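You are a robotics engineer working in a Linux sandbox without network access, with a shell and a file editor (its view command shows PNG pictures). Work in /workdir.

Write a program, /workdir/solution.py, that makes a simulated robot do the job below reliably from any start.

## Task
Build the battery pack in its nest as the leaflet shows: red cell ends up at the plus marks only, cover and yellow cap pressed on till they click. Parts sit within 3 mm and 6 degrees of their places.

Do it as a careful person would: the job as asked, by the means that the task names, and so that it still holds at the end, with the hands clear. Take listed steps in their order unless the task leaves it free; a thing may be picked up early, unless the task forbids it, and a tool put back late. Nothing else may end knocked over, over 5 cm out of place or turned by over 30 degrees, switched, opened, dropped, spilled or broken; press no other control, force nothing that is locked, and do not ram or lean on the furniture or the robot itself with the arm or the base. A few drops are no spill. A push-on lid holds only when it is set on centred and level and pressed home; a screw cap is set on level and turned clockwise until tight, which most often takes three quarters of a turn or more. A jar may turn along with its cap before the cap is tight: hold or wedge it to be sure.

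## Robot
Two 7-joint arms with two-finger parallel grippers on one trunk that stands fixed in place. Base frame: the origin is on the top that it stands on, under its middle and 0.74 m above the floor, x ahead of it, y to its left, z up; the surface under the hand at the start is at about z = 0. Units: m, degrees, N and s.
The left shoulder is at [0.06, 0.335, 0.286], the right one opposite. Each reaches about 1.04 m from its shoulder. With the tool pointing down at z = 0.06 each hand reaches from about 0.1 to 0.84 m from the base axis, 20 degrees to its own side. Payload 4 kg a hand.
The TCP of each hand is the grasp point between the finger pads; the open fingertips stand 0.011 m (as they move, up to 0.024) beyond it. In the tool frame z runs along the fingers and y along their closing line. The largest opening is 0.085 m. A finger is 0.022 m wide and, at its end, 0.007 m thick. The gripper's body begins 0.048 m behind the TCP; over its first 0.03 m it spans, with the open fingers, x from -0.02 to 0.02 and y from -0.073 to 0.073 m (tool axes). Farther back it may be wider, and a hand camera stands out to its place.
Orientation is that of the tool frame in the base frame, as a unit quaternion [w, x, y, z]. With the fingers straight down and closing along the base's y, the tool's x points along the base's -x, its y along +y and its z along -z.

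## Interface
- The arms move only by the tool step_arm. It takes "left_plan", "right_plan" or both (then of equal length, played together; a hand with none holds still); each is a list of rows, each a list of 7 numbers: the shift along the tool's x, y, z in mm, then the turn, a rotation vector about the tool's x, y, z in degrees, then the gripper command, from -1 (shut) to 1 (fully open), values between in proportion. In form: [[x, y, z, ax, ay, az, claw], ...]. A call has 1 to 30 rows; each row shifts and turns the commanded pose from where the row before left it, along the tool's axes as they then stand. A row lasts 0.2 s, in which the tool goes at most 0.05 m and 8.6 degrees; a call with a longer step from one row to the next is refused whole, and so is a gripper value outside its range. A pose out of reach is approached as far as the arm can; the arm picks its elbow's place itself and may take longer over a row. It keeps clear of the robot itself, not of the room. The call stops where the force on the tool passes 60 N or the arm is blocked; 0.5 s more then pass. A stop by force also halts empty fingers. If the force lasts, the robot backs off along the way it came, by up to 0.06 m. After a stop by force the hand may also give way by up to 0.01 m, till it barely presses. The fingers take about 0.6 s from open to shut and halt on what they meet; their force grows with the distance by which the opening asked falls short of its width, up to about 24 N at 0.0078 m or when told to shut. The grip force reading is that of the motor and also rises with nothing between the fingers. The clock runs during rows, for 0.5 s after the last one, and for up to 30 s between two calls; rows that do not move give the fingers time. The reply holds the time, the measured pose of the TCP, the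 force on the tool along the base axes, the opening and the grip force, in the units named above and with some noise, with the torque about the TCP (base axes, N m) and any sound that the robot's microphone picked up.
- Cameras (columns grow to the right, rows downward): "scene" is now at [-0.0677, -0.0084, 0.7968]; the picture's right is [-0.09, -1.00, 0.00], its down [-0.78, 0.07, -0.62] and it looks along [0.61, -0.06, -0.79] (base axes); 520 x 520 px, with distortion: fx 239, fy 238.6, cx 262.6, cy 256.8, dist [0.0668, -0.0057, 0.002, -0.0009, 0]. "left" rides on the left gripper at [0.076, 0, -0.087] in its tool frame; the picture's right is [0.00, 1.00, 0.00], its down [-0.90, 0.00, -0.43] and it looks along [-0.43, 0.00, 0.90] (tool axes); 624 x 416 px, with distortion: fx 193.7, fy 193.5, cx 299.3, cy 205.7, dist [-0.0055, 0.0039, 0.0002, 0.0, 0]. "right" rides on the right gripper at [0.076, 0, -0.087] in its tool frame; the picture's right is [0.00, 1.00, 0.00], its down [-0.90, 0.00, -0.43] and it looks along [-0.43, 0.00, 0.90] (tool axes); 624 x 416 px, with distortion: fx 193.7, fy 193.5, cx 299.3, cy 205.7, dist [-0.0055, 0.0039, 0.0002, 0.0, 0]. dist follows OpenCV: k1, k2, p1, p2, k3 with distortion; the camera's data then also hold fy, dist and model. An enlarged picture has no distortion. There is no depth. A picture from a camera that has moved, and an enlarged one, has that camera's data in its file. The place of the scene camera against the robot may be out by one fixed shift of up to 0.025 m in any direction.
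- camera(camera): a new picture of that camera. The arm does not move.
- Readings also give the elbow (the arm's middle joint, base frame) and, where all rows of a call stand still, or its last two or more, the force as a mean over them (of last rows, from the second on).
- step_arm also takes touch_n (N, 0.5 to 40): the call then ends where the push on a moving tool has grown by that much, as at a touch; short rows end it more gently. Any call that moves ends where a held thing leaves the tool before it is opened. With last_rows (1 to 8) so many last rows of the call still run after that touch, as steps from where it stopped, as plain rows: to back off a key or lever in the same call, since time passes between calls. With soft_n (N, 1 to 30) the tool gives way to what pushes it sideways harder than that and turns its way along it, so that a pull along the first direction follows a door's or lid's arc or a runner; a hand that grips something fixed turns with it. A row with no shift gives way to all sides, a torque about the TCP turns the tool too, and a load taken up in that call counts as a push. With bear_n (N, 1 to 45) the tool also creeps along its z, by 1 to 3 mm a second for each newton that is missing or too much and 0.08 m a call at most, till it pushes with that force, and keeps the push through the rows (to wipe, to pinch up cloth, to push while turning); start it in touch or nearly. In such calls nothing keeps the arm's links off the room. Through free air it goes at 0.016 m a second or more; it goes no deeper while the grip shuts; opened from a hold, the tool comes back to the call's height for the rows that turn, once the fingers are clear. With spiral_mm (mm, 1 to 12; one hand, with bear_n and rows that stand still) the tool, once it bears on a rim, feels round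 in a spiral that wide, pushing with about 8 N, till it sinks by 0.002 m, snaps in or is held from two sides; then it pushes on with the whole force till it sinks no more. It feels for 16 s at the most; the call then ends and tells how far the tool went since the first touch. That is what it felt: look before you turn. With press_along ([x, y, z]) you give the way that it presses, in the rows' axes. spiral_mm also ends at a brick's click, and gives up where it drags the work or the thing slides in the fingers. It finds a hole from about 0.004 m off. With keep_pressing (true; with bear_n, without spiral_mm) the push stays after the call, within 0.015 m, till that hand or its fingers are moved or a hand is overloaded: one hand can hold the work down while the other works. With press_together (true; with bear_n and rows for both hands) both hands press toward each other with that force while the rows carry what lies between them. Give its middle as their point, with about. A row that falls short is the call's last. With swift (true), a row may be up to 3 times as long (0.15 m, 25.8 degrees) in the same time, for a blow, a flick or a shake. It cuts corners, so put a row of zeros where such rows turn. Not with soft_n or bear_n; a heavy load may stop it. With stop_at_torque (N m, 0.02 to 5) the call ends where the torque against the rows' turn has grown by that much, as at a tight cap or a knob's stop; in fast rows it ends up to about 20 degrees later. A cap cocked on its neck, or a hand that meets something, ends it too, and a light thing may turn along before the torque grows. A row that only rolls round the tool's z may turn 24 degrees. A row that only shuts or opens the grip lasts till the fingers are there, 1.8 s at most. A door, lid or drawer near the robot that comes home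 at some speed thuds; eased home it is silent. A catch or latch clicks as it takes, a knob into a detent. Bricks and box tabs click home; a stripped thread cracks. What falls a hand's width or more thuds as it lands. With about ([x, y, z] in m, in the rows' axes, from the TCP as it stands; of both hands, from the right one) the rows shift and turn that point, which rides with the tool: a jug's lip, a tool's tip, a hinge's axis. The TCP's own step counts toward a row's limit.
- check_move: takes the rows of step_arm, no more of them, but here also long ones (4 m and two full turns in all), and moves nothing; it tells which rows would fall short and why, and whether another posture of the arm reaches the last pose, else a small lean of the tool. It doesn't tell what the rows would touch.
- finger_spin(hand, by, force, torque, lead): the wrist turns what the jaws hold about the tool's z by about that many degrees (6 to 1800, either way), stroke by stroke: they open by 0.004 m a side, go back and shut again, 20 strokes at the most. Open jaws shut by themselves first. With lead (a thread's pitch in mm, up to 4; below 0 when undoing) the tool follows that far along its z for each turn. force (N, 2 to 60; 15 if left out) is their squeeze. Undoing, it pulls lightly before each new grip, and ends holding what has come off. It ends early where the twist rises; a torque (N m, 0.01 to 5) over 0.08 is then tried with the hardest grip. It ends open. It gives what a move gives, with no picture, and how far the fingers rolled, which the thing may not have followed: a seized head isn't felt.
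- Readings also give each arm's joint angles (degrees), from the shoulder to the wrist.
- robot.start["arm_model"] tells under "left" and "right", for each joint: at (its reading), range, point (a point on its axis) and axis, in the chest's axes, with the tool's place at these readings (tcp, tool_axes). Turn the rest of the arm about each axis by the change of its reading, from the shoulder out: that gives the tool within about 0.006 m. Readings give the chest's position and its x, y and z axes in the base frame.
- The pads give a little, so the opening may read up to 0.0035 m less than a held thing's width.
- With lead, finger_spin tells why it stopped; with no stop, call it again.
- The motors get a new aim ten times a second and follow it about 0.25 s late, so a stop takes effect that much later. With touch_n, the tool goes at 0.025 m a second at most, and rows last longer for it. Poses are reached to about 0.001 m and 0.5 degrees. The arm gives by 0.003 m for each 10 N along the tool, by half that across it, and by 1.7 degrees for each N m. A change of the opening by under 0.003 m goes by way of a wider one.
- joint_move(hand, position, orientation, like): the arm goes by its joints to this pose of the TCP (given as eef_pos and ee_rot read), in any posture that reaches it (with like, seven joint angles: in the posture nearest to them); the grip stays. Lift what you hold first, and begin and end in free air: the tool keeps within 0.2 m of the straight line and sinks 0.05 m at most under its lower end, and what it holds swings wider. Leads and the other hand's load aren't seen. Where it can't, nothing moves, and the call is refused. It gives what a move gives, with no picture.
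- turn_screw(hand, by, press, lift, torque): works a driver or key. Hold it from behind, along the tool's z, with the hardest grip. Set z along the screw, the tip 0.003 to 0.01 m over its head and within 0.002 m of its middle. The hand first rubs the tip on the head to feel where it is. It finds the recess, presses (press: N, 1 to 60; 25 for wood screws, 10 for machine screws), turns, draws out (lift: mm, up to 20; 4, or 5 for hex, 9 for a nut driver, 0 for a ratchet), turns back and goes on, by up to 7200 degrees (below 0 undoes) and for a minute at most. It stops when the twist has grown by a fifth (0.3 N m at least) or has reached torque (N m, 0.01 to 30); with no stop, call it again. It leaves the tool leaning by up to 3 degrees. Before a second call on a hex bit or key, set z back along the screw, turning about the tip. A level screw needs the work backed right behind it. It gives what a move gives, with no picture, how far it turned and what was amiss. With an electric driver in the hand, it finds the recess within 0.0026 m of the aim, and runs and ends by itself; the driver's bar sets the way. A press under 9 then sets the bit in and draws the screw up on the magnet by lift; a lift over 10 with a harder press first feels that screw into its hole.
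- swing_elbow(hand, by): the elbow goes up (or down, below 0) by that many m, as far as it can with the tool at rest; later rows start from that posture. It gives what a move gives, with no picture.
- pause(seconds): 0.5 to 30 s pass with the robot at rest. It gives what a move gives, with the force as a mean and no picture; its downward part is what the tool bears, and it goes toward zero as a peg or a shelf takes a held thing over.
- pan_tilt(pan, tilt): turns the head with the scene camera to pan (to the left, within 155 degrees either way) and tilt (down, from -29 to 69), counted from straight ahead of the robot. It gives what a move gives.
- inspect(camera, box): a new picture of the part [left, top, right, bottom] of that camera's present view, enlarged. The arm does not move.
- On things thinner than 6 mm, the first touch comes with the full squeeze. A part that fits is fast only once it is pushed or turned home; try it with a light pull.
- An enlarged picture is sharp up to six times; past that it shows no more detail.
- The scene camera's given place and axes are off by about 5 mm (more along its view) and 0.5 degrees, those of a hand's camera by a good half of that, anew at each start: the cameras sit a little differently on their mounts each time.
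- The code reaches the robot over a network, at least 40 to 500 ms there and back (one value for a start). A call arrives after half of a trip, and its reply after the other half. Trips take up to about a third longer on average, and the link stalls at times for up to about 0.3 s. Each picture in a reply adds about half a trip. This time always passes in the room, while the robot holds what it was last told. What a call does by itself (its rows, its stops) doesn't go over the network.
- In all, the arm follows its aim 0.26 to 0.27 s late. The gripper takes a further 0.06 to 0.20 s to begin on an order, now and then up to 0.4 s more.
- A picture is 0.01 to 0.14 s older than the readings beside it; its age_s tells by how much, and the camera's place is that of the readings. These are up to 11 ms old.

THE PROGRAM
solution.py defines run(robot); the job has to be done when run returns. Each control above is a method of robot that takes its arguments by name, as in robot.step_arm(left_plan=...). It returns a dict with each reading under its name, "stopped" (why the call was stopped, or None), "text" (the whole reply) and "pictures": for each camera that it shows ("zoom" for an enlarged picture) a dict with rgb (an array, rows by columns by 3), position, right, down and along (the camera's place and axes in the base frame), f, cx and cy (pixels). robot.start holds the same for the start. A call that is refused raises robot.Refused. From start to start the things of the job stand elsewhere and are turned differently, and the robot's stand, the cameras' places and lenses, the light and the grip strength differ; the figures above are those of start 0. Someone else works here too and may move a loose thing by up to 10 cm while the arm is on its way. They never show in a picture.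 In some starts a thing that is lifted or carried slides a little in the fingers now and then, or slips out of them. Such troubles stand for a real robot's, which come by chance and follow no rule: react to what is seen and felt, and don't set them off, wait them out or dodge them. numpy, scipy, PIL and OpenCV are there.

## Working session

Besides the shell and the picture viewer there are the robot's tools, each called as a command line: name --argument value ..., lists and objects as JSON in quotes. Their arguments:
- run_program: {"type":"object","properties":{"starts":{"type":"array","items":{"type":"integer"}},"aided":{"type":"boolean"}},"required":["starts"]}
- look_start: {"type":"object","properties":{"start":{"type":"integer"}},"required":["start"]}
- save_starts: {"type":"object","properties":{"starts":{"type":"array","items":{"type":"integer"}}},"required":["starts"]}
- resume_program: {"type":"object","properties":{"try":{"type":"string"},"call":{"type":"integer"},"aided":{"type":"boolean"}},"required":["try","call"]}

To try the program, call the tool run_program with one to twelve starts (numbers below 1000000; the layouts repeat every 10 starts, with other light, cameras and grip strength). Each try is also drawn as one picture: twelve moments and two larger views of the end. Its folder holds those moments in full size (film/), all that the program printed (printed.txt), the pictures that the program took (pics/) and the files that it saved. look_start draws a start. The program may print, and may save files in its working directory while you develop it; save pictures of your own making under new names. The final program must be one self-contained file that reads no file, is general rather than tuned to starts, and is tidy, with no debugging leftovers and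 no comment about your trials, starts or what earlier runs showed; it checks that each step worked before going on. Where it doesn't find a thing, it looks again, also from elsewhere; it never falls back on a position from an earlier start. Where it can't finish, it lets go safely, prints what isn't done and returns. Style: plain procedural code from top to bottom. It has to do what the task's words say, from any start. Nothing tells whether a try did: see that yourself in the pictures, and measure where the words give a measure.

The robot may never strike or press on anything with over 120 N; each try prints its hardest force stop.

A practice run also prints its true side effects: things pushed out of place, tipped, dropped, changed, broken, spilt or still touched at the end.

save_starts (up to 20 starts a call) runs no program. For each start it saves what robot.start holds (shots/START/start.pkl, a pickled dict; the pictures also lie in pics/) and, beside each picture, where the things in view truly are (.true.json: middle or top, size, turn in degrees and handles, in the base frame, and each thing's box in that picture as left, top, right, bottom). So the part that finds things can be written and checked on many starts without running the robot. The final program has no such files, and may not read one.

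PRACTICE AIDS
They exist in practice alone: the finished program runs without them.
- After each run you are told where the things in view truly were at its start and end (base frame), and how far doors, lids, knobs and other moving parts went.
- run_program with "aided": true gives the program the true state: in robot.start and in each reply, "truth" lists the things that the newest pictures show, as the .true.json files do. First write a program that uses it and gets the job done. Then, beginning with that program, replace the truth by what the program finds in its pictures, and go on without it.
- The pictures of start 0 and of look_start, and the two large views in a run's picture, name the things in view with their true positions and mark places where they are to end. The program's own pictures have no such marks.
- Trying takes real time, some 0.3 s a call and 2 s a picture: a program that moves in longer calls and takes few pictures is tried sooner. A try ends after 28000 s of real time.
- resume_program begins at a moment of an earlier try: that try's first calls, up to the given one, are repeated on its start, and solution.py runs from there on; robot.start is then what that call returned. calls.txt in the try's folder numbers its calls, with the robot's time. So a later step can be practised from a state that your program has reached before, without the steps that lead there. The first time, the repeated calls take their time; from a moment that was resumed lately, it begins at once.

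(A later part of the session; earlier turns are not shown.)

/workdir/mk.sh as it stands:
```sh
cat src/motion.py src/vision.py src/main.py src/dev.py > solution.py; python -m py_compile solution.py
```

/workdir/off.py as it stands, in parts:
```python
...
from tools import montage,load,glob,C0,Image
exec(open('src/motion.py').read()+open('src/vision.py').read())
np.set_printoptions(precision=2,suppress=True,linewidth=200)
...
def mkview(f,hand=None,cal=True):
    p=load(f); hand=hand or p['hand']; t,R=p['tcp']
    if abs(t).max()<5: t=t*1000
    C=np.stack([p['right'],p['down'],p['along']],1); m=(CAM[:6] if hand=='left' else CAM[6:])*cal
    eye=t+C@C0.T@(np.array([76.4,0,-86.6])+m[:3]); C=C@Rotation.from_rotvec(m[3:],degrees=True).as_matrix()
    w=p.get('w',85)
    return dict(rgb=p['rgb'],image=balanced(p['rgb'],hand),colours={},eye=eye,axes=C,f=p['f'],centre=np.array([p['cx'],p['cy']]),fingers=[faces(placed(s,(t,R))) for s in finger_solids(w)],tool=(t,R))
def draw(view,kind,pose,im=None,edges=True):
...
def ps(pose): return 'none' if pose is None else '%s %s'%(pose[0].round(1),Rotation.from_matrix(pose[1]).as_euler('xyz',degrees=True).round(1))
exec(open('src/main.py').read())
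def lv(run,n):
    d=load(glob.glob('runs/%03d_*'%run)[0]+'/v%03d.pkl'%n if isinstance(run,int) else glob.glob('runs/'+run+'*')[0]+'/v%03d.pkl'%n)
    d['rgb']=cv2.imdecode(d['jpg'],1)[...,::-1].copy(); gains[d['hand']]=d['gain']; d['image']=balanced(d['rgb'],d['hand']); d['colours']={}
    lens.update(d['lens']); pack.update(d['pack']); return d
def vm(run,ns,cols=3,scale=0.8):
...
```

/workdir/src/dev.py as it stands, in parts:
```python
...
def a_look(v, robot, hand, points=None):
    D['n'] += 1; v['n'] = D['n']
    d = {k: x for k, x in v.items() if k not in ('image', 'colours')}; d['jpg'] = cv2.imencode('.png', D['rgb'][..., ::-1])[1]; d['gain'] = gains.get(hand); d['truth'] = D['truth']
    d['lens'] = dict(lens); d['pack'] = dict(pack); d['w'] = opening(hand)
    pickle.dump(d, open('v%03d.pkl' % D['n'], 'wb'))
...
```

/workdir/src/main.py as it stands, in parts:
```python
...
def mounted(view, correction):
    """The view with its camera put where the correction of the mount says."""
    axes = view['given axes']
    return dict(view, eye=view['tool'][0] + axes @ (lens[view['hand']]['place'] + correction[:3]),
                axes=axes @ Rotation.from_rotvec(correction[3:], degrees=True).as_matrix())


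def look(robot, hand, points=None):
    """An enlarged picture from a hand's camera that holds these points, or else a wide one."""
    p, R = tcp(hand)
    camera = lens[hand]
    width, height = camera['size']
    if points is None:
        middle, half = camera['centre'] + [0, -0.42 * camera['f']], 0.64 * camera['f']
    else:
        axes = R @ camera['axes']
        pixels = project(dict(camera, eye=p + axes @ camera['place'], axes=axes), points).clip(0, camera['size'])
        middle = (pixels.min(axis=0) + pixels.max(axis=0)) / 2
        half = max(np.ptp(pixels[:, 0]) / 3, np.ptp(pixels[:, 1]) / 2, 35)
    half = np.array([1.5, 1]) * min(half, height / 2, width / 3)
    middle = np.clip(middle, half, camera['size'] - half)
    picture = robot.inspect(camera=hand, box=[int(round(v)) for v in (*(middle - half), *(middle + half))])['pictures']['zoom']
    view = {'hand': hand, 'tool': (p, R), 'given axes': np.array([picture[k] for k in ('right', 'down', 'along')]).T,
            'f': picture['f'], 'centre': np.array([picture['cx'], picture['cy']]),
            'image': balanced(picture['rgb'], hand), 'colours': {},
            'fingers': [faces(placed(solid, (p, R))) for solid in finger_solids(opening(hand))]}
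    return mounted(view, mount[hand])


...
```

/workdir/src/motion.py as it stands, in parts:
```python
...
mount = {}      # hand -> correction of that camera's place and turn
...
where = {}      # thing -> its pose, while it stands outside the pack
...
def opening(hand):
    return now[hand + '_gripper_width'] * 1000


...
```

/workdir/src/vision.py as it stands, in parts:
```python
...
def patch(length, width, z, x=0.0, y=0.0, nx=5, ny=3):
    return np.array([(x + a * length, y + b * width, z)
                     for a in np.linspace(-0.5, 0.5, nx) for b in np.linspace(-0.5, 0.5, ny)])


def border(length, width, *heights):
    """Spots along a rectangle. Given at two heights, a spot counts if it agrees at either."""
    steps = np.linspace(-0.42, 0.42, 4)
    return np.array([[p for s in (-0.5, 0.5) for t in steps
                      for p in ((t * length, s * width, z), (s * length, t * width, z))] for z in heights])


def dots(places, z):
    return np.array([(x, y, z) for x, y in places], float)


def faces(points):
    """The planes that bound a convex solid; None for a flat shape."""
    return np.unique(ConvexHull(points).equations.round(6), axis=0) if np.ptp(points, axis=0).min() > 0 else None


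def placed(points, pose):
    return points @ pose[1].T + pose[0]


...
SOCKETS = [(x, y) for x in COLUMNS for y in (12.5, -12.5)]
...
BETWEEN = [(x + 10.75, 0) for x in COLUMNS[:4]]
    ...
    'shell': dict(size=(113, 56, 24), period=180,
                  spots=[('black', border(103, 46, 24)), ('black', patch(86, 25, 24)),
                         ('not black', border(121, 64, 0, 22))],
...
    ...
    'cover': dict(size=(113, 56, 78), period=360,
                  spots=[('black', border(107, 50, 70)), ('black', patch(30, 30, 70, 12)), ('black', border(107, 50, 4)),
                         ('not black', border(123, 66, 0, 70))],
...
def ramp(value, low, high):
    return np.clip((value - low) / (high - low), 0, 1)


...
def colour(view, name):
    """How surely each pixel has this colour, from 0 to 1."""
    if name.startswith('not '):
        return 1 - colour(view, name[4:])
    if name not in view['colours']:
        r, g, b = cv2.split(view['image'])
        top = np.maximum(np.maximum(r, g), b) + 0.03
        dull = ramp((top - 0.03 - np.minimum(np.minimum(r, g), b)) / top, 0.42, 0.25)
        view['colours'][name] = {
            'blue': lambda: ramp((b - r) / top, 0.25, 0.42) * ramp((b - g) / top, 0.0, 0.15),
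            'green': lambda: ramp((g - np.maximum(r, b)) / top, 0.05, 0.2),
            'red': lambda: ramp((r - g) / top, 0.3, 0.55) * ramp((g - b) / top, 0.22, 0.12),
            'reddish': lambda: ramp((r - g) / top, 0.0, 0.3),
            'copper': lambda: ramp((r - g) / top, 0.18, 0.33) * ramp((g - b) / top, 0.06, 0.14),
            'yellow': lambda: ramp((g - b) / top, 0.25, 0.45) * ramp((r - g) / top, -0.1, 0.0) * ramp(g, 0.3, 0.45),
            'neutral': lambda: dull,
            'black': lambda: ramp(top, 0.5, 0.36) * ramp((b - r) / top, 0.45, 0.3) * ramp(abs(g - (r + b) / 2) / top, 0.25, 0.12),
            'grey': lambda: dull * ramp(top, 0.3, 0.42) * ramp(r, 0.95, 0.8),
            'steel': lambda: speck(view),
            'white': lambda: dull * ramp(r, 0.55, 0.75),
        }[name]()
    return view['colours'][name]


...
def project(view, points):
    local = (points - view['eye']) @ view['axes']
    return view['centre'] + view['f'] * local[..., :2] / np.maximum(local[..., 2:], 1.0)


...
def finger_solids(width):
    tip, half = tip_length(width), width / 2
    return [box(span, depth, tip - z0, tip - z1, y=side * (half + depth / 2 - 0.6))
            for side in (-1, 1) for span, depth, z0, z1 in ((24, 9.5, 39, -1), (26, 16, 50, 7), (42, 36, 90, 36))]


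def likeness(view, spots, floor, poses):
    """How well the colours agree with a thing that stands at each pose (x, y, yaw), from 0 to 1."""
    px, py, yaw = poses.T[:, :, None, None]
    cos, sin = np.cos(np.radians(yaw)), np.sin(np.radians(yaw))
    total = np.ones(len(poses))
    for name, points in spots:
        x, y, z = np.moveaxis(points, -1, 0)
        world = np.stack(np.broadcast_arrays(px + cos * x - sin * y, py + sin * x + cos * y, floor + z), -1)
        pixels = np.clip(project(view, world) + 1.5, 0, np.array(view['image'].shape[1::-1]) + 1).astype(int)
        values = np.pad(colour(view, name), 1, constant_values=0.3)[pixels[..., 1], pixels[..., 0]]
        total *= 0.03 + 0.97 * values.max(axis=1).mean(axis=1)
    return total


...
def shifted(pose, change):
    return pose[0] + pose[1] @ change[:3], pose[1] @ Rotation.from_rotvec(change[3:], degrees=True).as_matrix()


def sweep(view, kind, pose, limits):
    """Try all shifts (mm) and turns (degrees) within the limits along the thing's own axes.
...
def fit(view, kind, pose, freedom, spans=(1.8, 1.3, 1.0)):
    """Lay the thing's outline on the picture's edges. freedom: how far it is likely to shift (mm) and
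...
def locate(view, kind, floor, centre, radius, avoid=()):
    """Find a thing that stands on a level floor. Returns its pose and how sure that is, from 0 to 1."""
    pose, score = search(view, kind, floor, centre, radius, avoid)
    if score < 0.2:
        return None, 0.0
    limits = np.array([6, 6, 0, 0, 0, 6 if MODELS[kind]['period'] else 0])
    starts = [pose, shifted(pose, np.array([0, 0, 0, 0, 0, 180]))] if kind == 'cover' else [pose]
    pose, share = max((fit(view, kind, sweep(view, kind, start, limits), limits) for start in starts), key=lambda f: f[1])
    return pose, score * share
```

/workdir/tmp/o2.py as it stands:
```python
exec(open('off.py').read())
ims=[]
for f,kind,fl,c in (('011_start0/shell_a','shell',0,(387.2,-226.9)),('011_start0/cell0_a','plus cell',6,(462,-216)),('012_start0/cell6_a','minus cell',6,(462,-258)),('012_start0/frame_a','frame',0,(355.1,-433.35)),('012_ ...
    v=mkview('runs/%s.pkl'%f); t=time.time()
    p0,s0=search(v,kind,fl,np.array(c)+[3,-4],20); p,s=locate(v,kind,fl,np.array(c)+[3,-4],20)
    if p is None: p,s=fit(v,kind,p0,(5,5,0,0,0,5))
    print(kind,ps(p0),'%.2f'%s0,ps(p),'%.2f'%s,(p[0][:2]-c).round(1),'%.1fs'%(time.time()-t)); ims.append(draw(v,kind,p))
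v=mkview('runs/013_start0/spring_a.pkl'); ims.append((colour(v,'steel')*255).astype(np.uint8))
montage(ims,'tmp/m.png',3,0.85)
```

```bash
cd /workdir; python - <<'EOF'
s=open('src/vision.py').read()
s=s.replace('''spots=[('black', border(103, 46, 24)), ('black', patch(86, 25, 24)),
                         ('not black', border(121, 64, 0, 22))],''','''spots=[('charcoal', dots([(x, y) for x, _ in BETWEEN for y in (-22, 0, 22)], 24)), ('pit', dots(SOCKETS, 24)),
                         ('not charcoal', border(121, 64, 0, 22))],''')
s=s.replace('''spots=[('black', border(107, 50, 70)), ('black', patch(30, 30, 70, 12)), ('black', border(107, 50, 4)),
                         ('not black', border(123, 66, 0, 70))],''','''spots=[('charcoal', patch(30, 20, 70, 10)), ('charcoal', patch(10, 46, 70, -47, nx=3, ny=5)),
                         ('charcoal', border(110, 50, 70)), ('pit', patch(12, 27, 74, -26, nx=3)),
                         ('pit', patch(12, 22, 70, 43, nx=3)), ('not charcoal', border(123, 66, 0, 70))],''')
s=s.replace("""            'black': lambda: ramp(top, 0.5, 0.36) * ramp((b - r) / top, 0.45, 0.3) * ramp(abs(g - (r + b) / 2) / top, 0.25, 0.12),
""","""            'charcoal': lambda: dull * ramp(r, 0.06, 0.11) * ramp(r, 0.55, 0.42),
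            'pit': lambda: ramp(r, 0.16, 0.1) * ramp(top, 0.33, 0.23),
""")
s=s.replace("values = np.pad(colour(view, name), 1, constant_values=0.3)[","values = np.pad(np.where(view['covered'], 0.6, colour(view, name)), 1, constant_values=0.3)[")
s=s.replace('''    starts = [pose, shifted(pose, np.array([0, 0, 0, 0, 0, 180]))] if kind == 'cover' else [pose]
    pose, share = max((fit(view, kind, sweep(view, kind, start, limits), limits) for start in starts), key=lambda f: f[1])
''','''    pose, share = fit(view, kind, sweep(view, kind, pose, limits), limits)
''')
s=s.replace('''def likeness(''','''def mark_fingers(view, width):
    """Note what the hand's own fingers hide."""
    solids = [placed(solid, view['tool']) for solid in finger_solids(width)]
    covered = np.zeros(view['image'].shape[:2], np.uint8)
    for solid in solids:
        cv2.fillConvexPoly(covered, cv2.convexHull(project(view, solid).astype(np.int32)), 1)
    return dict(view, fingers=[faces(solid) for solid in solids], covered=covered > 0)


def likeness(''')
open('src/vision.py','w').write(s)
s=open('src/main.py').read()
s=s.replace(''''colours': {},
            'fingers': [faces(placed(solid, (p, R))) for solid in finger_solids(opening(hand))]}
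    return mounted(view, mount[hand])''',''''colours': {}}
    return mark_fingers(mounted(view, mount[hand]), opening(hand))''')
open('src/main.py','w').write(s)
s=open('off.py').read()
s=s.replace("return dict(rgb=p['rgb'],image","return mark_fingers(dict(rgb=p['rgb'],image").replace(",fingers=[faces(placed(s,(t,R))) for s in finger_solids(w)],tool=(t,R))",",tool=(t,R)),w)").replace("pack.update(d['pack']); return d","pack.update(d['pack']); return mark_fingers(d,d['w'])")
open('off.py','w').write(s)
s=open('src/dev.py').read()
s=s.replace("('image', 'colours')","('image', 'colours', 'covered', 'fingers')")
open('src/dev.py','w').write(s)
EOF
python tmp/o1.py | cut -c1-4,24-44,64-78 | paste - - ; python tmp/o2.py | grep -E "shell|cover"; sh mk.sh
```

```text
     shell     frame      cover     narr	0 l   55 21     84 39  925 93 89  84 99 
0 r   99 47     99 55  55   6  0     90 	1 l   55 14     66 28    5 82 70  99 99 
1 r   99 48     99 71  92  12  0     52 	2 l   49 19     62  0    9 86 81  74 82 
2 r   99 51     99 70 100   9  0      7 	3 l   48 12     62  0    8 87 78  97 98 
3 r   99 46     99 51 121   4  0     27 	4 l   55 17     74 13    6 91 90  66 99 
4 r   99 44     95 89  93   6  0     99 	5 l   60 21     72 29    7 79 74  97 99 
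5 r   99 58     99 69  76   6  0      7 	6 l   98 28     69 12    3 93 81  67 97 
6 r   97 46     99 66  89   6  0      6 	7 l   98 62     55 29    6 36 27     81 
7 r   99 53     99 68  78   6  0      7 	8 l   51 10     72 32  972 73 58  92 97 
8 r   99 42     99 70  71   6  0     41 	9 l   59 19     62  8    6 83 80  72 98 
9 r   99 59     99 69  596  7  0     99 	
shell [ 386.2 -247.4    0. ] [ 0.   0.  83.7] 0.85 [ 385.8 -247.6    0. ] [ 0.   0.  83.6] 0.41 [ -1.4 -20.7] 0.2s
cover [391.2 316.8   0. ] [ 0.   0.  85.3] 0.28 [392.6 316.5   0. ] [ 0.   0.  85.2] 0.22 [0.2 0.3] 0.1s
```

run_program --starts '[11,13]'

```text
start 11: the program ran to its end; ended at 583 s after 343 calls; force stops 0; side effects: none; picture: runs/017_start11/film.png
truly, at the start (base frame, m): pack shell middle [0.389, -0.217, 0.012], turned 107.0 degrees; pack cell middle [0.462, -0.216, 0.039], turned 90.0 degrees; pack cell middle [0.462, -0.3, 0.039], turned 90.0 degrees; pack cell middle [0.462, -0.258, 0.039], turned 90.0 degrees; pack cell middle [0.462, -0.342, 0.039], turned 90.0 degrees; pack cell middle [0.462, -0.384, 0.039], turned 90.0 degrees; pack cell middle [0.508, -0.258, 0.039], turned 90.0 degrees; pack cell middle [0.508, -0.216, 0.039], turned 90.0 degrees; pack cell middle [0.508, -0.3, 0.039], turned 90.0 degrees; pack cell middle [0.508, -0.342, 0.039], turned 90.0 degrees; pack cell middle [0.508, -0.384, 0.039], turned 90.0 degrees; cell frame middle [0.285, -0.274, 0.008], turned 93.0 degrees; narrow bus plate middle [0.562, 0.079, 0.012], turned 91.0 degrees; wide bus plate middle [0.561, 0.131, 0.012], turned 91.0 degrees; wide bus plate middle [0.56, 0.192, 0.012], turned 91.0 degrees; protection board middle [0.404, 0.148, 0.011],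 turned 65.0 degrees
truly, at the end (base frame, m): pack shell middle [0.425, -0.05, 0.02], turned 90.0 degrees; pack cell middle [0.413, -0.092, 0.043], turned 91.0 degrees; pack cell middle [0.413, -0.049, 0.043], turned 91.0 degrees; pack cell middle [0.438, -0.071, 0.043], turned 91.0 degrees; pack cell middle [0.437, -0.028, 0.043], turned 90.0 degrees; pack cell middle [0.413, -0.006, 0.043], turned 90.0 degrees; pack cell middle [0.438, -0.093, 0.043], turned 91.0 degrees; pack cell middle [0.413, -0.071, 0.043], turned 90.0 degrees; pack cell middle [0.412, -0.028, 0.043], turned 90.0 degrees; pack cell middle [0.437, -0.049, 0.043], turned 90.0 degrees; pack cell middle [0.437, -0.006, 0.043], turned 90.0 degrees; cell frame middle [0.425, -0.05, 0.074], turned 90.0 degrees; narrow bus plate middle [0.425, -0.093, 0.085], turned 90.0 degrees; wide bus plate middle [0.425, -0.061, 0.085], turned 90.0 degrees; wide bus plate middle [0.426, -0.018, 0.085], turned 90.0 degrees; protection board middle [0.425, -0.05, 0.092], turned 90.0 degrees

start 13: the program ran to its end; ended at 367 s after 206 calls; force stops 0; side effects: bp frame is still touched; picture: runs/017_start13/film.png
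truly, at the start (base frame, m): pack shell middle [0.35, -0.228, 0.012], turned 101.0 degrees; pack cell middle [0.462, -0.216, 0.039], turned 90.0 degrees; pack cell middle [0.462, -0.3, 0.039], turned 90.0 degrees; pack cell middle [0.462, -0.258, 0.039], turned 90.0 degrees; pack cell middle [0.462, -0.342, 0.039], turned 90.0 degrees; pack cell middle [0.462, -0.384, 0.039], turned 90.0 degrees; pack cell middle [0.508, -0.258, 0.039], turned 90.0 degrees; pack cell middle [0.508, -0.216, 0.039], turned 90.0 degrees; pack cell middle [0.508, -0.3, 0.039], turned 90.0 degrees; pack cell middle [0.508, -0.342, 0.039], turned 90.0 degrees; pack cell middle [0.508, -0.384, 0.039], turned 90.0 degrees; cell frame middle [0.327, -0.416, 0.008], turned 122.0 degrees; narrow bus plate middle [0.56, 0.081, 0.012], turned 98.0 degrees; wide bus plate middle [0.552, 0.133, 0.012], turned 98.0 degrees; wide bus plate middle [0.543, 0.193, 0.012], turned 98.0 degrees; protection board middle [0.37, 0.169, 0.011], turned 79.0 degrees
truly, at the end (base frame, m): pack shell middle [0.425, -0.05, 0.02], turned 90.0 degrees; pack cell middle [0.412, -0.093, 0.043], turned 90.0 degrees; pack cell middle [0.413, -0.049, 0.043], turned 90.0 degrees; pack cell middle [0.437, -0.071, 0.043], turned 90.0 degrees; pack cell middle [0.438, -0.028, 0.043], turned 90.0 degrees; pack cell middle [0.413, -0.006, 0.043], turned 82.0 degrees; pack cell middle [0.437, -0.092, 0.043], turned 90.0 degrees; pack cell middle [0.412, -0.071, 0.043], turned 90.0 degrees; pack cell middle [0.413, -0.028, 0.043], turned 90.0 degrees; pack cell middle [0.438, -0.049, 0.043], turned 90.0 degrees; pack cell middle [0.438, -0.007, 0.043], turned 90.0 degrees; cell frame middle [0.424, -0.453, 0.278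], turned 0.0 degrees; narrow bus plate middle [0.56, 0.081, 0.012], turned 98.0 degrees; wide bus plate middle [0.552, 0.133, 0.012], turned 98.0 degrees; wide bus plate middle [0.543, 0.193, 0.012], turned 98.0 degrees; protection board middle [0.37, 0.169, 0.011], turned 79.0 degrees
Not finished: the frame met something over its place
```

```bash
cd /workdir && ls && cat mk.sh && wc -l src/*.py && cat src/motion.py
```

```text
__pycache__
ba.py
base.py
fd2.py
fitdims.py
mk.sh
off.py
pics
runs
shots
solution.py
src
start0
tmp
tools.py
cat src/motion.py src/vision.py src/main.py src/dev.py > solution.py; python -m py_compile solution.py
   51 src/dev.py
   59 src/dev0.py
  395 src/main.py
  137 src/motion.py
   12 src/t1.py
   16 src/t2.py
   26 src/t3.py
   22 src/t4.py
  396 src/vision.py
 1114 total
"""Builds the battery pack in its nest, in the order of the leaflet. Lengths are in mm, angles in degrees."""
import cv2
import numpy as np
from scipy import ndimage
from scipy.optimize import least_squares
from scipy.spatial import ConvexHull
from scipy.spatial.transform import Rotation

HANDS = ('left', 'right')
SIDE = {'left': 1, 'right': -1}
DOWN = np.diag([-1.0, 1.0, -1.0])
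UP = np.array([0.0, 0.0, 1.0])

now = {}        # the latest readings
sounds = []     # what has been heard
aim = {}        # hand -> commanded position and orientation
jaws = {}       # hand -> commanded opening
lens = {}       # hand -> its camera's place, axes and lens as given at the start
mount = {}      # hand -> correction of that camera's place and turn
gains = {}      # hand -> colour balance of that camera
where = {}      # thing -> its pose, while it stands outside the pack
kinds = {}      # thing -> its kind
pack = {}       # pose of the nest and height of what has been built in it


class Trouble(Exception):
    """A step did not work."""


# ---------------------------------------------------------------- moving

def turn(axis, degrees):
    return Rotation.from_euler(axis, degrees, degrees=True).as_matrix()


def upright(yaw):
    return turn('z', yaw) @ DOWN


def heading(hand, R):
    """The yaw of a tool that points down, counted within the range of this hand's wrist."""
    middle = 180 - 15 * SIDE[hand]
    return middle + wrap(yaw_of(R @ DOWN) - middle)


def tcp(hand):
    w, x, y, z = now[hand + '_ee_rot']
    return np.array(now[hand + '_eef_pos']) * 1000, Rotation.from_quat([x, y, z, w]).as_matrix()


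def opening(hand):
    return now[hand + '_gripper_width'] * 1000


def force(hand):
    return np.array(now[hand + '_wrist_force'])


def tip_length(width):
    """How far the fingertips stand beyond the TCP at this opening."""
    return np.sqrt(57.5 ** 2 - (width / 2 - 5.5) ** 2) - 33.0


def angle_between(a, b):
    return np.degrees(Rotation.from_matrix(a.T @ b).magnitude())


def note(reply):
    now.update(reply)
    sounds.append(reply.get('heard') or '')


def move(robot, hand, targets, width=None, step=30.0, rest=2, **options):
    """Go through the poses on straight lines. Returns why the arm stopped, or None."""
    if width is not None:
        jaws[hand] = width
    claw = float(np.clip(jaws[hand] / 42.6 - 1, -1, 1))
    p, R = aim[hand]
    rows = []
    for goal, goal_R in targets:
        p0, R0 = p, R
        spin = Rotation.from_matrix(R0.T @ goal_R).as_rotvec()
        n = int(max(1, np.ceil(np.linalg.norm(goal - p0) / step), np.ceil(np.degrees(np.linalg.norm(spin)) / 8)))
        for k in range(1, n + 1):
            shift = np.round(R.T @ (p0 + (goal - p0) * k / n - p), 1)
            left_to_turn = R.T @ R0 @ Rotation.from_rotvec(spin * k / n).as_matrix()
            twist = np.round(Rotation.from_matrix(left_to_turn).as_rotvec(degrees=True), 1)
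            rows.append([*map(float, shift), *map(float, twist), claw])
            p, R = p + R @ shift, R @ Rotation.from_rotvec(twist, degrees=True).as_matrix()
    rows += [[0.0] * 6 + [claw]] * rest
    for first in range(0, len(rows), 30):
        note(robot.step_arm(**{hand + '_plan': rows[first:first + 30]}, **options))
        if now['stopped']:
            aim[hand] = tcp(hand)
            return now['stopped']
    at, at_R = tcp(hand)
    if rest and np.linalg.norm(force(hand)) < 2.5:
        astray = np.linalg.norm(at - p) > 4 or angle_between(at_R, R) > 2
        share = 1.0 if astray else 0.15
        p = p + share * (at - p)
        R = R @ Rotation.from_rotvec(share * Rotation.from_matrix(R.T @ at_R).as_rotvec()).as_matrix()
    aim[hand] = p, R
    return None


def settle(robot, hand, p, R):
    """Take out the error that friction in the joints has left, sideways above all."""
    for _ in range(3):
        at, at_R = tcp(hand)
        if np.hypot(*(p - at)[:2]) < 0.4 and abs(p[2] - at[2]) < 1.2 and angle_between(at_R, R) < 0.5:
            return None
        stopped = move(robot, hand, [(aim[hand][0] + 0.8 * (p - at), R @ at_R.T @ aim[hand][1])])
        if stopped:
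            return stopped
    return None


def travel(robot, hand, p, R, height, width=None):
    """Rise to the height, cross over and come down to the pose."""
    p0, R0 = aim[hand]
    height = max(height, p[2])
    start, end = np.r_[p0[:2], max(height, p0[2])], np.r_[p[:2], height]
    a, b = heading(hand, R0), heading(hand, R)
    way = [(start, R0)] if start[2] > p0[2] + 1 else []
    if abs(a - b) > 120:
        way.append(((start + end) / 2, upright((a + b) / 2)))
    way += [(end, R)] + ([(p, R)] if height > p[2] + 1 else [])
    stopped = move(robot, hand, way, width)
    if stopped:
        raise Trouble(stopped)
    if np.linalg.norm(tcp(hand)[0] - p) > 6:
        raise Trouble('the %s hand fell short of its goal' % hand)


def set_jaws(robot, hand, width):
    move(robot, hand, [], width=width, rest=3)
    return opening(hand)
```

```bash
cd /workdir && cat src/vision.py
```

```text
# ---------------------------------------------------------------- shapes (mm)
# A part's own axes: x along its length toward the BUTTON end, z up from its foot.

def box(length, width, z0, z1, x=0.0, y=0.0, bevel=0.0):
    corners = {(x + a * (length / 2 - c), y + b * (width / 2 - d), z)
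               for a in (-1, 1) for b in (-1, 1) for c, d in ((bevel, 0), (0, bevel)) for z in (z0, z1)}
    return np.array(sorted(corners), float)


def disc(diameter, z0, z1, x=0.0, y=0.0, n=20):
    angles = np.arange(n) * 2 * np.pi / n
    return np.array([(x + diameter / 2 * np.cos(a), y + diameter / 2 * np.sin(a), z)
                     for a in angles for z in sorted({z0, z1})])


def patch(length, width, z, x=0.0, y=0.0, nx=5, ny=3):
    return np.array([(x + a * length, y + b * width, z)
                     for a in np.linspace(-0.5, 0.5, nx) for b in np.linspace(-0.5, 0.5, ny)])


def border(length, width, *heights):
    """Spots along a rectangle. Given at two heights, a spot counts if it agrees at either."""
    steps = np.linspace(-0.42, 0.42, 4)
    return np.array([[p for s in (-0.5, 0.5) for t in steps
                      for p in ((t * length, s * width, z), (s * length, t * width, z))] for z in heights])


def dots(places, z):
    return np.array([(x, y, z) for x, y in places], float)


def faces(points):
    """The planes that bound a convex solid; None for a flat shape."""
    return np.unique(ConvexHull(points).equations.round(6), axis=0) if np.ptp(points, axis=0).min() > 0 else None


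def placed(points, pose):
    return points @ pose[1].T + pose[0]


def level(x, y, z, yaw):
    return np.array([x, y, z], float), turn('z', yaw)


def yaw_of(R):
    return np.degrees(np.arctan2(R[1, 0], R[0, 0]))


def wrap(degrees, period=360.0):
    return (degrees + period / 2) % period - period / 2


COLUMNS = [-43.0, -21.5, 0.0, 21.5, 43.0]
SOCKETS = [(x, y) for x in COLUMNS for y in (12.5, -12.5)]
RACK_HOLES = [(x, y) for y in (23.0, -23.0) for x in (84.0, 42.0, 0.0, -42.0, -84.0)]
TABS = [-43.0, -10.75, 32.25]
BETWEEN = [(x + 10.75, 0) for x in COLUMNS[:4]]


def cell_model(end):
    top = [('red', disc(12, 65, 65, n=10))] if end == 'red' else [('neutral', disc(11, 65, 65, n=10))]
    return dict(size=(18, 18, 65), period=0,
                spots=top + [('neutral', disc(3, 65, 65, n=4)), ('not blue', disc(16, 65, 65, n=10)),
                             ('green', disc(6, 30, 42, n=4)), ('not ' + top[0][0], disc(17.4, 65, 65, n=10))],
                edges=[('green', disc(18, 0, 64.5)),
                       ('red', disc(16.3, 65, 65)) if end == 'red' else ('not green', disc(14.6, 65, 65))])


def plate_model(length):
    return dict(size=(length, 45, 16), period=180,
                spots=[('copper', border(length - 4, 41, 1)), ('copper', patch(length - 8, 20, 1)),
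                       ('not copper', border(length + 5, 50, 0))],
                edges=[('warm', box(length, 45, 0, 1, bevel=1.7)), (None, box(2, 13, 1, 16))])


# For each kind of thing: its size, after how many degrees it looks the same, the colours that
# show at spots on and around it, and convex pieces with the tone that sets off their outlines.
MODELS = {
    'nest': dict(size=(175, 115, 18), period=360,
                 spots=[('reddish', patch(7, 40, 12.5, 74.7)),
                        ('red', dots([(x + a, -46 + b) for x in COLUMNS[::2] for a in (-5, 5) for b in (-5, 5)], 8.4)),
                        ('not red', dots([(x + a, -46 + b) for x in COLUMNS[1::2] for a in (-5, 5) for b in (-5, 5)], 8.4)),
                        ('neutral', border(168, 110, 8)), ('blue', border(190, 130, 0))],
                 edges=[('red' if k % 2 == 0 else 'light', box(17.9, 17.9, 8.4, 8.4, x, -46)) for k, x in enumerate(COLUMNS)]
                 + [('not red' if k % 2 == 0 else 'dark', box(12.07, 2.66, 8.4, 8.4, x, -46)) for k, x in enumerate(COLUMNS)]
                 + [('not red', box(2.66, 12.07, 8.4, 8.4, x, -46)) for x in COLUMNS[::2]]
                 + [('warm', box(126.4, 68.8, 8.4, 18.3)), ('red', box(12.3, 47.5, 8.4, 12.8, 74.7, bevel=1))]),
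    'rack': dict(size=(240, 96, 25), period=180,
                 spots=[('green', np.array([dots(RACK_HOLES, z) for z in (30, 48)])),
                        ('not blue', border(230, 86, 6)), ('neutral', patch(126, 0, 25, nx=4, ny=1)),
                        ('blue', border(254, 112, 0, 25))],
                 edges=[('green', disc(18, 26, 70.5, x, y, 12)) for x, y in RACK_HOLES]),
    'shell': dict(size=(113, 56, 24), period=180,
                  spots=[('charcoal', dots([(x, y) for x, _ in BETWEEN for y in (-22, 0, 22)], 24)), ('pit', dots(SOCKETS, 24)),
                         ('not charcoal', border(121, 64, 0, 22))],
                  edges=[('black', box(113, 55.8, 0, 19.3)), ('black', box(107.4, 50, 19.3, 24)), ('warm', box(107.4, 50, 24, 24))]
                  + [('hole', disc(19.8, 24, 24, x, y)) for x, y in SOCKETS]),
    'plus cell': cell_model('red'),
    'minus cell': cell_model('grey'),
    'frame': dict(size=(108, 50, 16), period=360,
                  spots=[('grey', dots(BETWEEN + [(x, 0) for x in COLUMNS], 12)), ('not blue', border(105, 47, 14)),
                         ('not grey', dots(SOCKETS, 12)), ('not grey', border(116, 58, 0, 16)),
                         ('reddish', patch(6, 48, 14, 50, nx=4, ny=13)[:, None])],
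                  edges=[('warm', box(107.6, 50, 0, 16.2))]),
    'narrow plate': plate_model(17),
    'wide plate': plate_model(38.8),
    'board': dict(size=(104, 49, 22), period=360,
                  spots=[('green', border(99, 44, 1.6)), ('white', patch(11, 26, 22, -26)),
                         ('not green', border(111, 56, 0))],
                  edges=[('green', box(104, 48.6, 0, 1.6)),
                         ('pale', np.vstack([box(16, 32, 1.6, 20, -26, bevel=1.5), box(13, 29, 22, 22, -26, bevel=1)]))]
                  + [('red', box(7, 3.2, 1.7, 1.7, x, y)) for x in TABS for y in (-9.3, 9.3)]),
    'spring': dict(size=(10.4, 10.4, 12), period=0,
                   spots=[('steel', disc(8.5, 5, 11, n=8)), ('not steel', border(19, 19, 0, 12))],
                   edges=[('dark', disc(10.3, 0, 11)), ('cool', disc(10.3, 0, 11)), ('hole', disc(7.4, 10.5, 10.5))]),
    'button': dict(size=(16, 36, 18), period=180,
                   spots=[('red', patch(11, 21, 17, nx=3, ny=5)), ('red', patch(8, 22, 3, nx=3, ny=3)),
                          ('not red', border(23, 42, 0, 17))],
                   edges=[('red', np.vstack([box(16, 26, 0, 15), box(12, 22, 17.5, 17.5)])), ('red', box(11.7, 36, 0, 2))]),
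    'cover': dict(size=(113, 56, 78), period=360,
                  spots=[('charcoal', patch(30, 20, 70, 10)), ('charcoal', patch(10, 46, 70, -47, nx=3, ny=5)),
                         ('charcoal', border(110, 50, 70)), ('pit', patch(12, 27, 74, -26, nx=3)),
                         ('pit', patch(12, 22, 70, 43, nx=3)), ('not charcoal', border(123, 66, 0, 70))],
                  edges=[('black', box(113.3, 56, 0, 70)), ('warm', box(113, 55.8, 70, 70)), ('hole', box(19, 35.5, 74.4, 74.4, -26)),
                         ('hole', box(20, 30, 70.2, 70.2, 43))]),
    'cap': dict(size=(29, 45, 12.3), period=180,
                spots=[('yellow', border(24, 40, 12)), ('yellow', patch(12, 24, 12)), ('not yellow', border(36, 52, 0, 12)),
                       ('blue', border(50, 66, 0))],
                edges=[('warm', np.vstack([box(28.6, 44.6, 0, 11.3), box(26.6, 42.6, 12.3, 12.3)]))]),
}


# ---------------------------------------------------------------- pictures

TABLE_COLOUR = np.array([0.335, 0.565, 0.83])   # the blue top, with white at one


def ramp(value, low, high):
    return np.clip((value - low) / (high - low), 0, 1)


def balanced(rgb, hand):
    """The picture with the camera's cast and exposure taken out by way of the table's colour."""
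    pixels = rgb[::4, ::4].reshape(-1, 3).astype(float)
    table = pixels[(pixels[:, 2] > 1.5 * pixels[:, 0]) & (pixels[:, 2] > 1.15 * pixels[:, 1]) & (pixels[:, 2] > 60)]
    if len(table) > 0.03 * len(pixels):
        table = table[table[:, 2] >= np.median(table[:, 2])]
        gains[hand] = TABLE_COLOUR / np.median(table, axis=0)
    return cv2.GaussianBlur((rgb * gains.get(hand, 1 / 220)).astype(np.float32), (0, 0), 0.8)


def speck(view):
    """Small spots without hue that stand out from what lies around them."""
    scale = view['f'] / view['eye'][2]
    soft = cv2.GaussianBlur(view['image'], (0, 0), scale)
    around = cv2.medianBlur(np.clip(soft * 150, 1, 255).astype(np.uint8), min(2 * int(16 * scale) + 1, 151)) / np.float32(150)
    contrast = (abs(soft - around).max(axis=2) / around.max(axis=2))
    return ramp(contrast, 0.16, 0.34) * ramp(np.ptp(soft, axis=2) / (soft.max(axis=2) + 0.03), 0.5, 0.35)


def colour(view, name):
    """How surely each pixel has this colour, from 0 to 1."""
    if name.startswith('not '):
        return 1 - colour(view, name[4:])
    if name not in view['colours']:
        r, g, b = cv2.split(view['image'])
        top = np.maximum(np.maximum(r, g), b) + 0.03
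        dull = ramp((top - 0.03 - np.minimum(np.minimum(r, g), b)) / top, 0.42, 0.25)
        view['colours'][name] = {
            'blue': lambda: ramp((b - r) / top, 0.25, 0.42) * ramp((b - g) / top, 0.0, 0.15),
            'green': lambda: ramp((g - np.maximum(r, b)) / top, 0.05, 0.2),
            'red': lambda: ramp((r - g) / top, 0.3, 0.55) * ramp((g - b) / top, 0.22, 0.12),
            'reddish': lambda: ramp((r - g) / top, 0.0, 0.3),
            'copper': lambda: ramp((r - g) / top, 0.18, 0.33) * ramp((g - b) / top, 0.06, 0.14),
            'yellow': lambda: ramp((g - b) / top, 0.25, 0.45) * ramp((r - g) / top, -0.1, 0.0) * ramp(g, 0.3, 0.45),
            'neutral': lambda: dull,
            'charcoal': lambda: dull * ramp(r, 0.06, 0.11) * ramp(r, 0.55, 0.42),
            'pit': lambda: ramp(r, 0.16, 0.1) * ramp(top, 0.33, 0.23),
            'grey': lambda: dull * ramp(top, 0.3, 0.42) * ramp(r, 0.95, 0.8),
            'steel': lambda: speck(view),
            'white': lambda: dull * ramp(r, 0.55, 0.75),
        }[name]()
    return view['colours'][name]


def tone(view, name):
    """A plain mix of the colour channels, in which edges keep their true place."""
    if name.startswith('not '):
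        return -tone(view, name[4:])
    mix = {'light': (0.33, 0.33, 0.33), 'dark': (-0.33, -0.33, -0.33), 'black': (0.7, 0, -1.4), 'hole': (-0.6, -0.4, 0), 'pale': (1, 0, 0), 'red': (1, -1, 0),
           'green': (-0.3, 1, -0.7), 'warm': (1, 0, -1), 'cool': (-3, 0, 3.2)}[name]
    return view['image'] @ np.float32(mix)


def project(view, points):
    local = (points - view['eye']) @ view['axes']
    return view['centre'] + view['f'] * local[..., :2] / np.maximum(local[..., 2:], 1.0)


def sample(image, pixels, outside):
    flat = pixels.reshape(-1, 2).T
    values = ndimage.map_coordinates(image, flat[::-1], order=1, cval=outside)
    return values.reshape(pixels.shape[:-1])


def hidden(eye, points, planes, margin=0.4):
    """Which points lie behind or inside a convex solid as seen from the eye."""
    start = planes[:, :3] @ eye + planes[:, 3] + margin
    slope = (points - eye) @ planes[:, :3].T
    cross = -start / np.where(abs(slope) < 1e-9, 1e-9, slope)
    enter = np.where(slope < 0, cross, 0).max(axis=1)
    leave = np.where(slope >= 0, cross, 1).min(axis=1)
    return enter < np.minimum(leave, 1)


def finger_solids(width):
    tip, half = tip_length(width), width / 2
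    return [box(span, depth, tip - z0, tip - z1, y=side * (half + depth / 2 - 0.6))
            for side in (-1, 1) for span, depth, z0, z1 in ((24, 9.5, 39, -1), (26, 16, 50, 7), (42, 36, 90, 36))]


def mark_fingers(view, width):
    """Note what the hand's own fingers hide."""
    solids = [placed(solid, view['tool']) for solid in finger_solids(width)]
    covered = np.zeros(view['image'].shape[:2], np.uint8)
    for solid in solids:
        cv2.fillConvexPoly(covered, cv2.convexHull(project(view, solid).astype(np.int32)), 1)
    return dict(view, fingers=[faces(solid) for solid in solids], covered=covered > 0)


def likeness(view, spots, floor, poses):
    """How well the colours agree with a thing that stands at each pose (x, y, yaw), from 0 to 1."""
    px, py, yaw = poses.T[:, :, None, None]
    cos, sin = np.cos(np.radians(yaw)), np.sin(np.radians(yaw))
    total = np.ones(len(poses))
    for name, points in spots:
        x, y, z = np.moveaxis(points, -1, 0)
        world = np.stack(np.broadcast_arrays(px + cos * x - sin * y, py + sin * x + cos * y, floor + z), -1)
        pixels = np.clip(project(view, world) + 1.5, 0, np.array(view['image'].shape[1::-1]) + 1).astype(int)
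        values = np.pad(np.where(view['covered'], 0.6, colour(view, name)), 1, constant_values=0.3)[pixels[..., 1], pixels[..., 0]]
        total *= 0.03 + 0.97 * values.max(axis=1).mean(axis=1)
    return total


def search(view, kind, floor, centre, radius, avoid=()):
    """The pose within the radius where the picture looks most like this thing, and its likeness."""
    model = MODELS[kind]
    step = min(model['size'][1] / 5, model['size'][0] / 4, 8)
    swing = np.degrees(2.5 * step / max(model['size'][:2])) if model['period'] else 0
    ticks = np.arange(-int(radius / step), int(radius / step) + 1) * step
    places = np.stack(np.meshgrid(ticks, ticks), -1).reshape(-1, 2) + centre[:2]
    name, points = model['spots'][0]
    points = points.reshape(-1, 3)
    near = int(2 * np.hypot(*points[:, :2].T).min() * view['f'] / (view['eye'][2] - floor - points[0, 2])) + 5
    pixels = project(view, np.c_[places, np.full(len(places), floor + points[0, 2])])
    keep = sample(cv2.dilate(colour(view, name), np.ones((near, near), np.uint8)), pixels, 0) > 0.4
    for other in avoid:
        keep &= np.hypot(*(places - other[:2]).T) > 20
    if not keep.any():
        return None, 0.0
    yaws = np.arange(0, model['period'], swing) if swing else [0.0]
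    poses = np.vstack([np.c_[places[keep], np.full(keep.sum(), yaw)] for yaw in yaws])
    scores = np.concatenate([likeness(view, model['spots'], floor, poses[k:k + 5000]) for k in range(0, len(poses), 5000)])
    nudges = np.array([(a, b, c) for a in (-1, 0, 1) for b in (-1, 0, 1) for c in (-1, 0, 1)]) * [step, step, swing]
    for scale, count in ((0.5, 60), (0.25, 30), (0.12, 12), (0.06, 6)):
        poses = np.unique((poses[np.argsort(-scores)[:count], None] + nudges * scale).reshape(-1, 3), axis=0)
        scores = likeness(view, model['spots'], floor, poses)
    best = poses[scores.argmax()]
    alike = (scores > 0.98 * scores.max()) & (abs(poses - best) <= [step, step, swing]).all(axis=1)
    x, y, yaw = poses[alike].mean(axis=0)
    return level(x, y, floor, yaw), scores.max()


def scale_at(view, kind, pose):
    """Pixels to the mm at the thing."""
    return view['f'] / np.linalg.norm(view['eye'] - pose[0] - pose[1] @ UP * MODELS[kind]['size'][2] / 2)


def outline(view, kind, pose):
    """The visible outlines of the thing's pieces: for each its tone, points in the thing's axes and
    their outward directions in the picture."""
    pieces = [(name, points, faces(points)) for name, points in MODELS[kind]['edges']]
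    eye = (view['eye'] - pose[0]) @ pose[1]
    lines = []
    for name, points, own in pieces:
        pixels = project(view, placed(points, pose))
        hull = cv2.convexHull(pixels.astype(np.float32), returnPoints=False)[:, 0]
        marks, normals, run = [], [], 3.0
        for a, b in zip(hull, np.roll(hull, -1)):
            dx, dy = pixels[b] - pixels[a]
            length = min(np.hypot(dx, dy), 2000)
            for t in np.arange(run, length, 6) / length:
                marks.append(points[a] + t * (points[b] - points[a]))
                normals.append(np.array([dy, -dx]) / np.hypot(dx, dy))
            run = (run - length) % 6
        if name is None or not marks:
            continue
        marks, normals = np.array(marks), np.array(normals)
        at = project(view, placed(marks, pose))
        normals *= np.sign(((at - pixels.mean(axis=0)) * normals).sum(axis=1))[:, None]
        seen = ((at > 4) & (at < np.array(view['image'].shape[1::-1]) - 5)).all(axis=1)
        for other_name, other, planes in pieces:
            if planes is not None and planes is not own:
                seen &= ~hidden(eye, marks, planes)
                if other_name == name and own is not None:
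                    ring = cv2.convexHull(project(view, placed(other, pose)).astype(np.float32))
                    seen &= [cv2.pointPolygonTest(ring, tuple(map(float, p)), False) < 0 for p in at + 1.5 * normals]
        for planes in view['fingers']:
            seen &= ~hidden(view['eye'], placed(marks, pose), planes, 0)
        if seen.any():
            lines.append((name, marks[seen], normals[seen]))
    return lines


def weight(name):
    return 0.3 if name == 'hole' else 1.0


def shifted(pose, change):
    return pose[0] + pose[1] @ change[:3], pose[1] @ Rotation.from_rotvec(change[3:], degrees=True).as_matrix()


def sweep(view, kind, pose, limits):
    """Try all shifts (mm) and turns (degrees) within the limits along the thing's own axes.
    Returns the pose whose outline meets the most edges."""
    scale = scale_at(view, kind, pose)
    step = max(0.7, 1.2 / scale, max(limits[:3]) / 10)
    steps = [step] * 3 + [np.degrees(2 * step / max(MODELS[kind]['size']))] * 3
    ticks = [np.arange(-int(limit / s), int(limit / s) + 1) * s for limit, s in zip(limits, steps)]
    changes = np.stack(np.meshgrid(*ticks, indexing='ij'), -1).reshape(-1, 6)
    turns = Rotation.from_rotvec(changes[:, 3:], degrees=True).as_matrix()
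    total, slopes = np.zeros(len(changes)), {}
    for name, marks, normals in outline(view, kind, pose):
        if name not in slopes:
            slopes[name] = np.gradient(cv2.GaussianBlur(tone(view, name), (0, 0), 0.5 * step * scale))
        marks, normals = marks[::2], normals[::2]
        pixels = project(view, placed(marks @ turns.transpose(0, 2, 1) + changes[:, None, :3], pose))
        u, v = np.moveaxis(np.clip(pixels + 0.5, 0, np.array(view['image'].shape[1::-1]) - 1).astype(int), -1, 0)
        drop = -(slopes[name][1][v, u] * normals[:, 0] + slopes[name][0][v, u] * normals[:, 1]) * step * scale
        total += weight(name) * np.tanh(np.maximum(drop, 0) / 0.12).sum(axis=1)
    return shifted(pose, changes[np.argmax(total)])


def edges_near(view, kind, pose, span):
    """For each point of the outline the edge within span (mm) of it. A row holds the point, the edge's
    pixel, its outward direction in mm to the pixel, and a weight that is zero where no edge shows."""
    scale = scale_at(view, kind, pose)
    reach = max(2, int(span * scale))
    offsets = np.arange(-reach - 2, reach + 3.0)
    rows = [np.zeros((0, 8))]
    for name, marks, normals in outline(view, kind, pose):
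        at = project(view, placed(marks, pose))
        profile = sample(tone(view, name), at[:, None] + normals[:, None] * offsets[:, None], np.nan)
        drop = np.nan_to_num(profile[:, :-2] - profile[:, 2:]) / 2
        peak = drop[:, 1:-1].argmax(axis=1) + 1
        left, mid, right = (drop[np.arange(len(peak)), peak + k] for k in (-1, 0, 1))
        shift = offsets[peak + 1] + 0.5 * np.clip((left - right) / np.minimum(left - 2 * mid + right, -1e-6), -1, 1)
        clear = (mid >= left) & (mid >= right) & (mid > 0.008)
        rows.append(np.c_[marks, at + normals * shift[:, None], normals / scale, clear * weight(name)])
    return np.vstack(rows)


def misfit(view, pose, edges):
    """How far (mm) the edges lie from the outline at this pose."""
    return ((project(view, placed(edges[:, :3], pose)) - edges[:, 3:5]) * edges[:, 5:7]).sum(axis=1)


def fit(view, kind, pose, freedom, spans=(1.8, 1.3, 1.0)):
    """Lay the thing's outline on the picture's edges. freedom: how far it is likely to shift (mm) and
    turn (degrees) along its own axes. Returns the pose and the share of the outline that has an edge."""
    freedom, x = np.array(freedom, float), np.zeros(6)
    for span in spans:
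        edges = edges_near(view, kind, shifted(pose, x * freedom), span)
        good = edges[edges[:, 7] > 0]
        if len(good) < 6:
            return pose, 0.0
        for _ in range(4):
            errors = misfit(view, shifted(pose, x * freedom), good)
            slopes = np.array([misfit(view, shifted(pose, (x + d) * freedom), good) - errors for d in np.eye(6) * 1e-3]) * 1e3
            weighted = slopes * good[:, 7] / (1 + (errors * 4 / span) ** 2)
            x -= np.linalg.solve(weighted @ slopes.T + 0.1 * np.eye(6), weighted @ errors + 0.1 * x)
    pose = shifted(pose, x * freedom)
    tolerance = max(0.5, 1.2 / scale_at(view, kind, pose))
    return pose, (abs(misfit(view, pose, good)) < tolerance).sum() / len(edges)


def locate(view, kind, floor, centre, radius, avoid=()):
    """Find a thing that stands on a level floor. Returns its pose and how sure that is, from 0 to 1."""
    pose, score = search(view, kind, floor, centre, radius, avoid)
    if score < 0.2:
        return None, 0.0
    limits = np.array([6, 6, 0, 0, 0, 6 if MODELS[kind]['period'] else 0])
    pose, share = fit(view, kind, sweep(view, kind, pose, limits), limits)
    return pose, score * share
```

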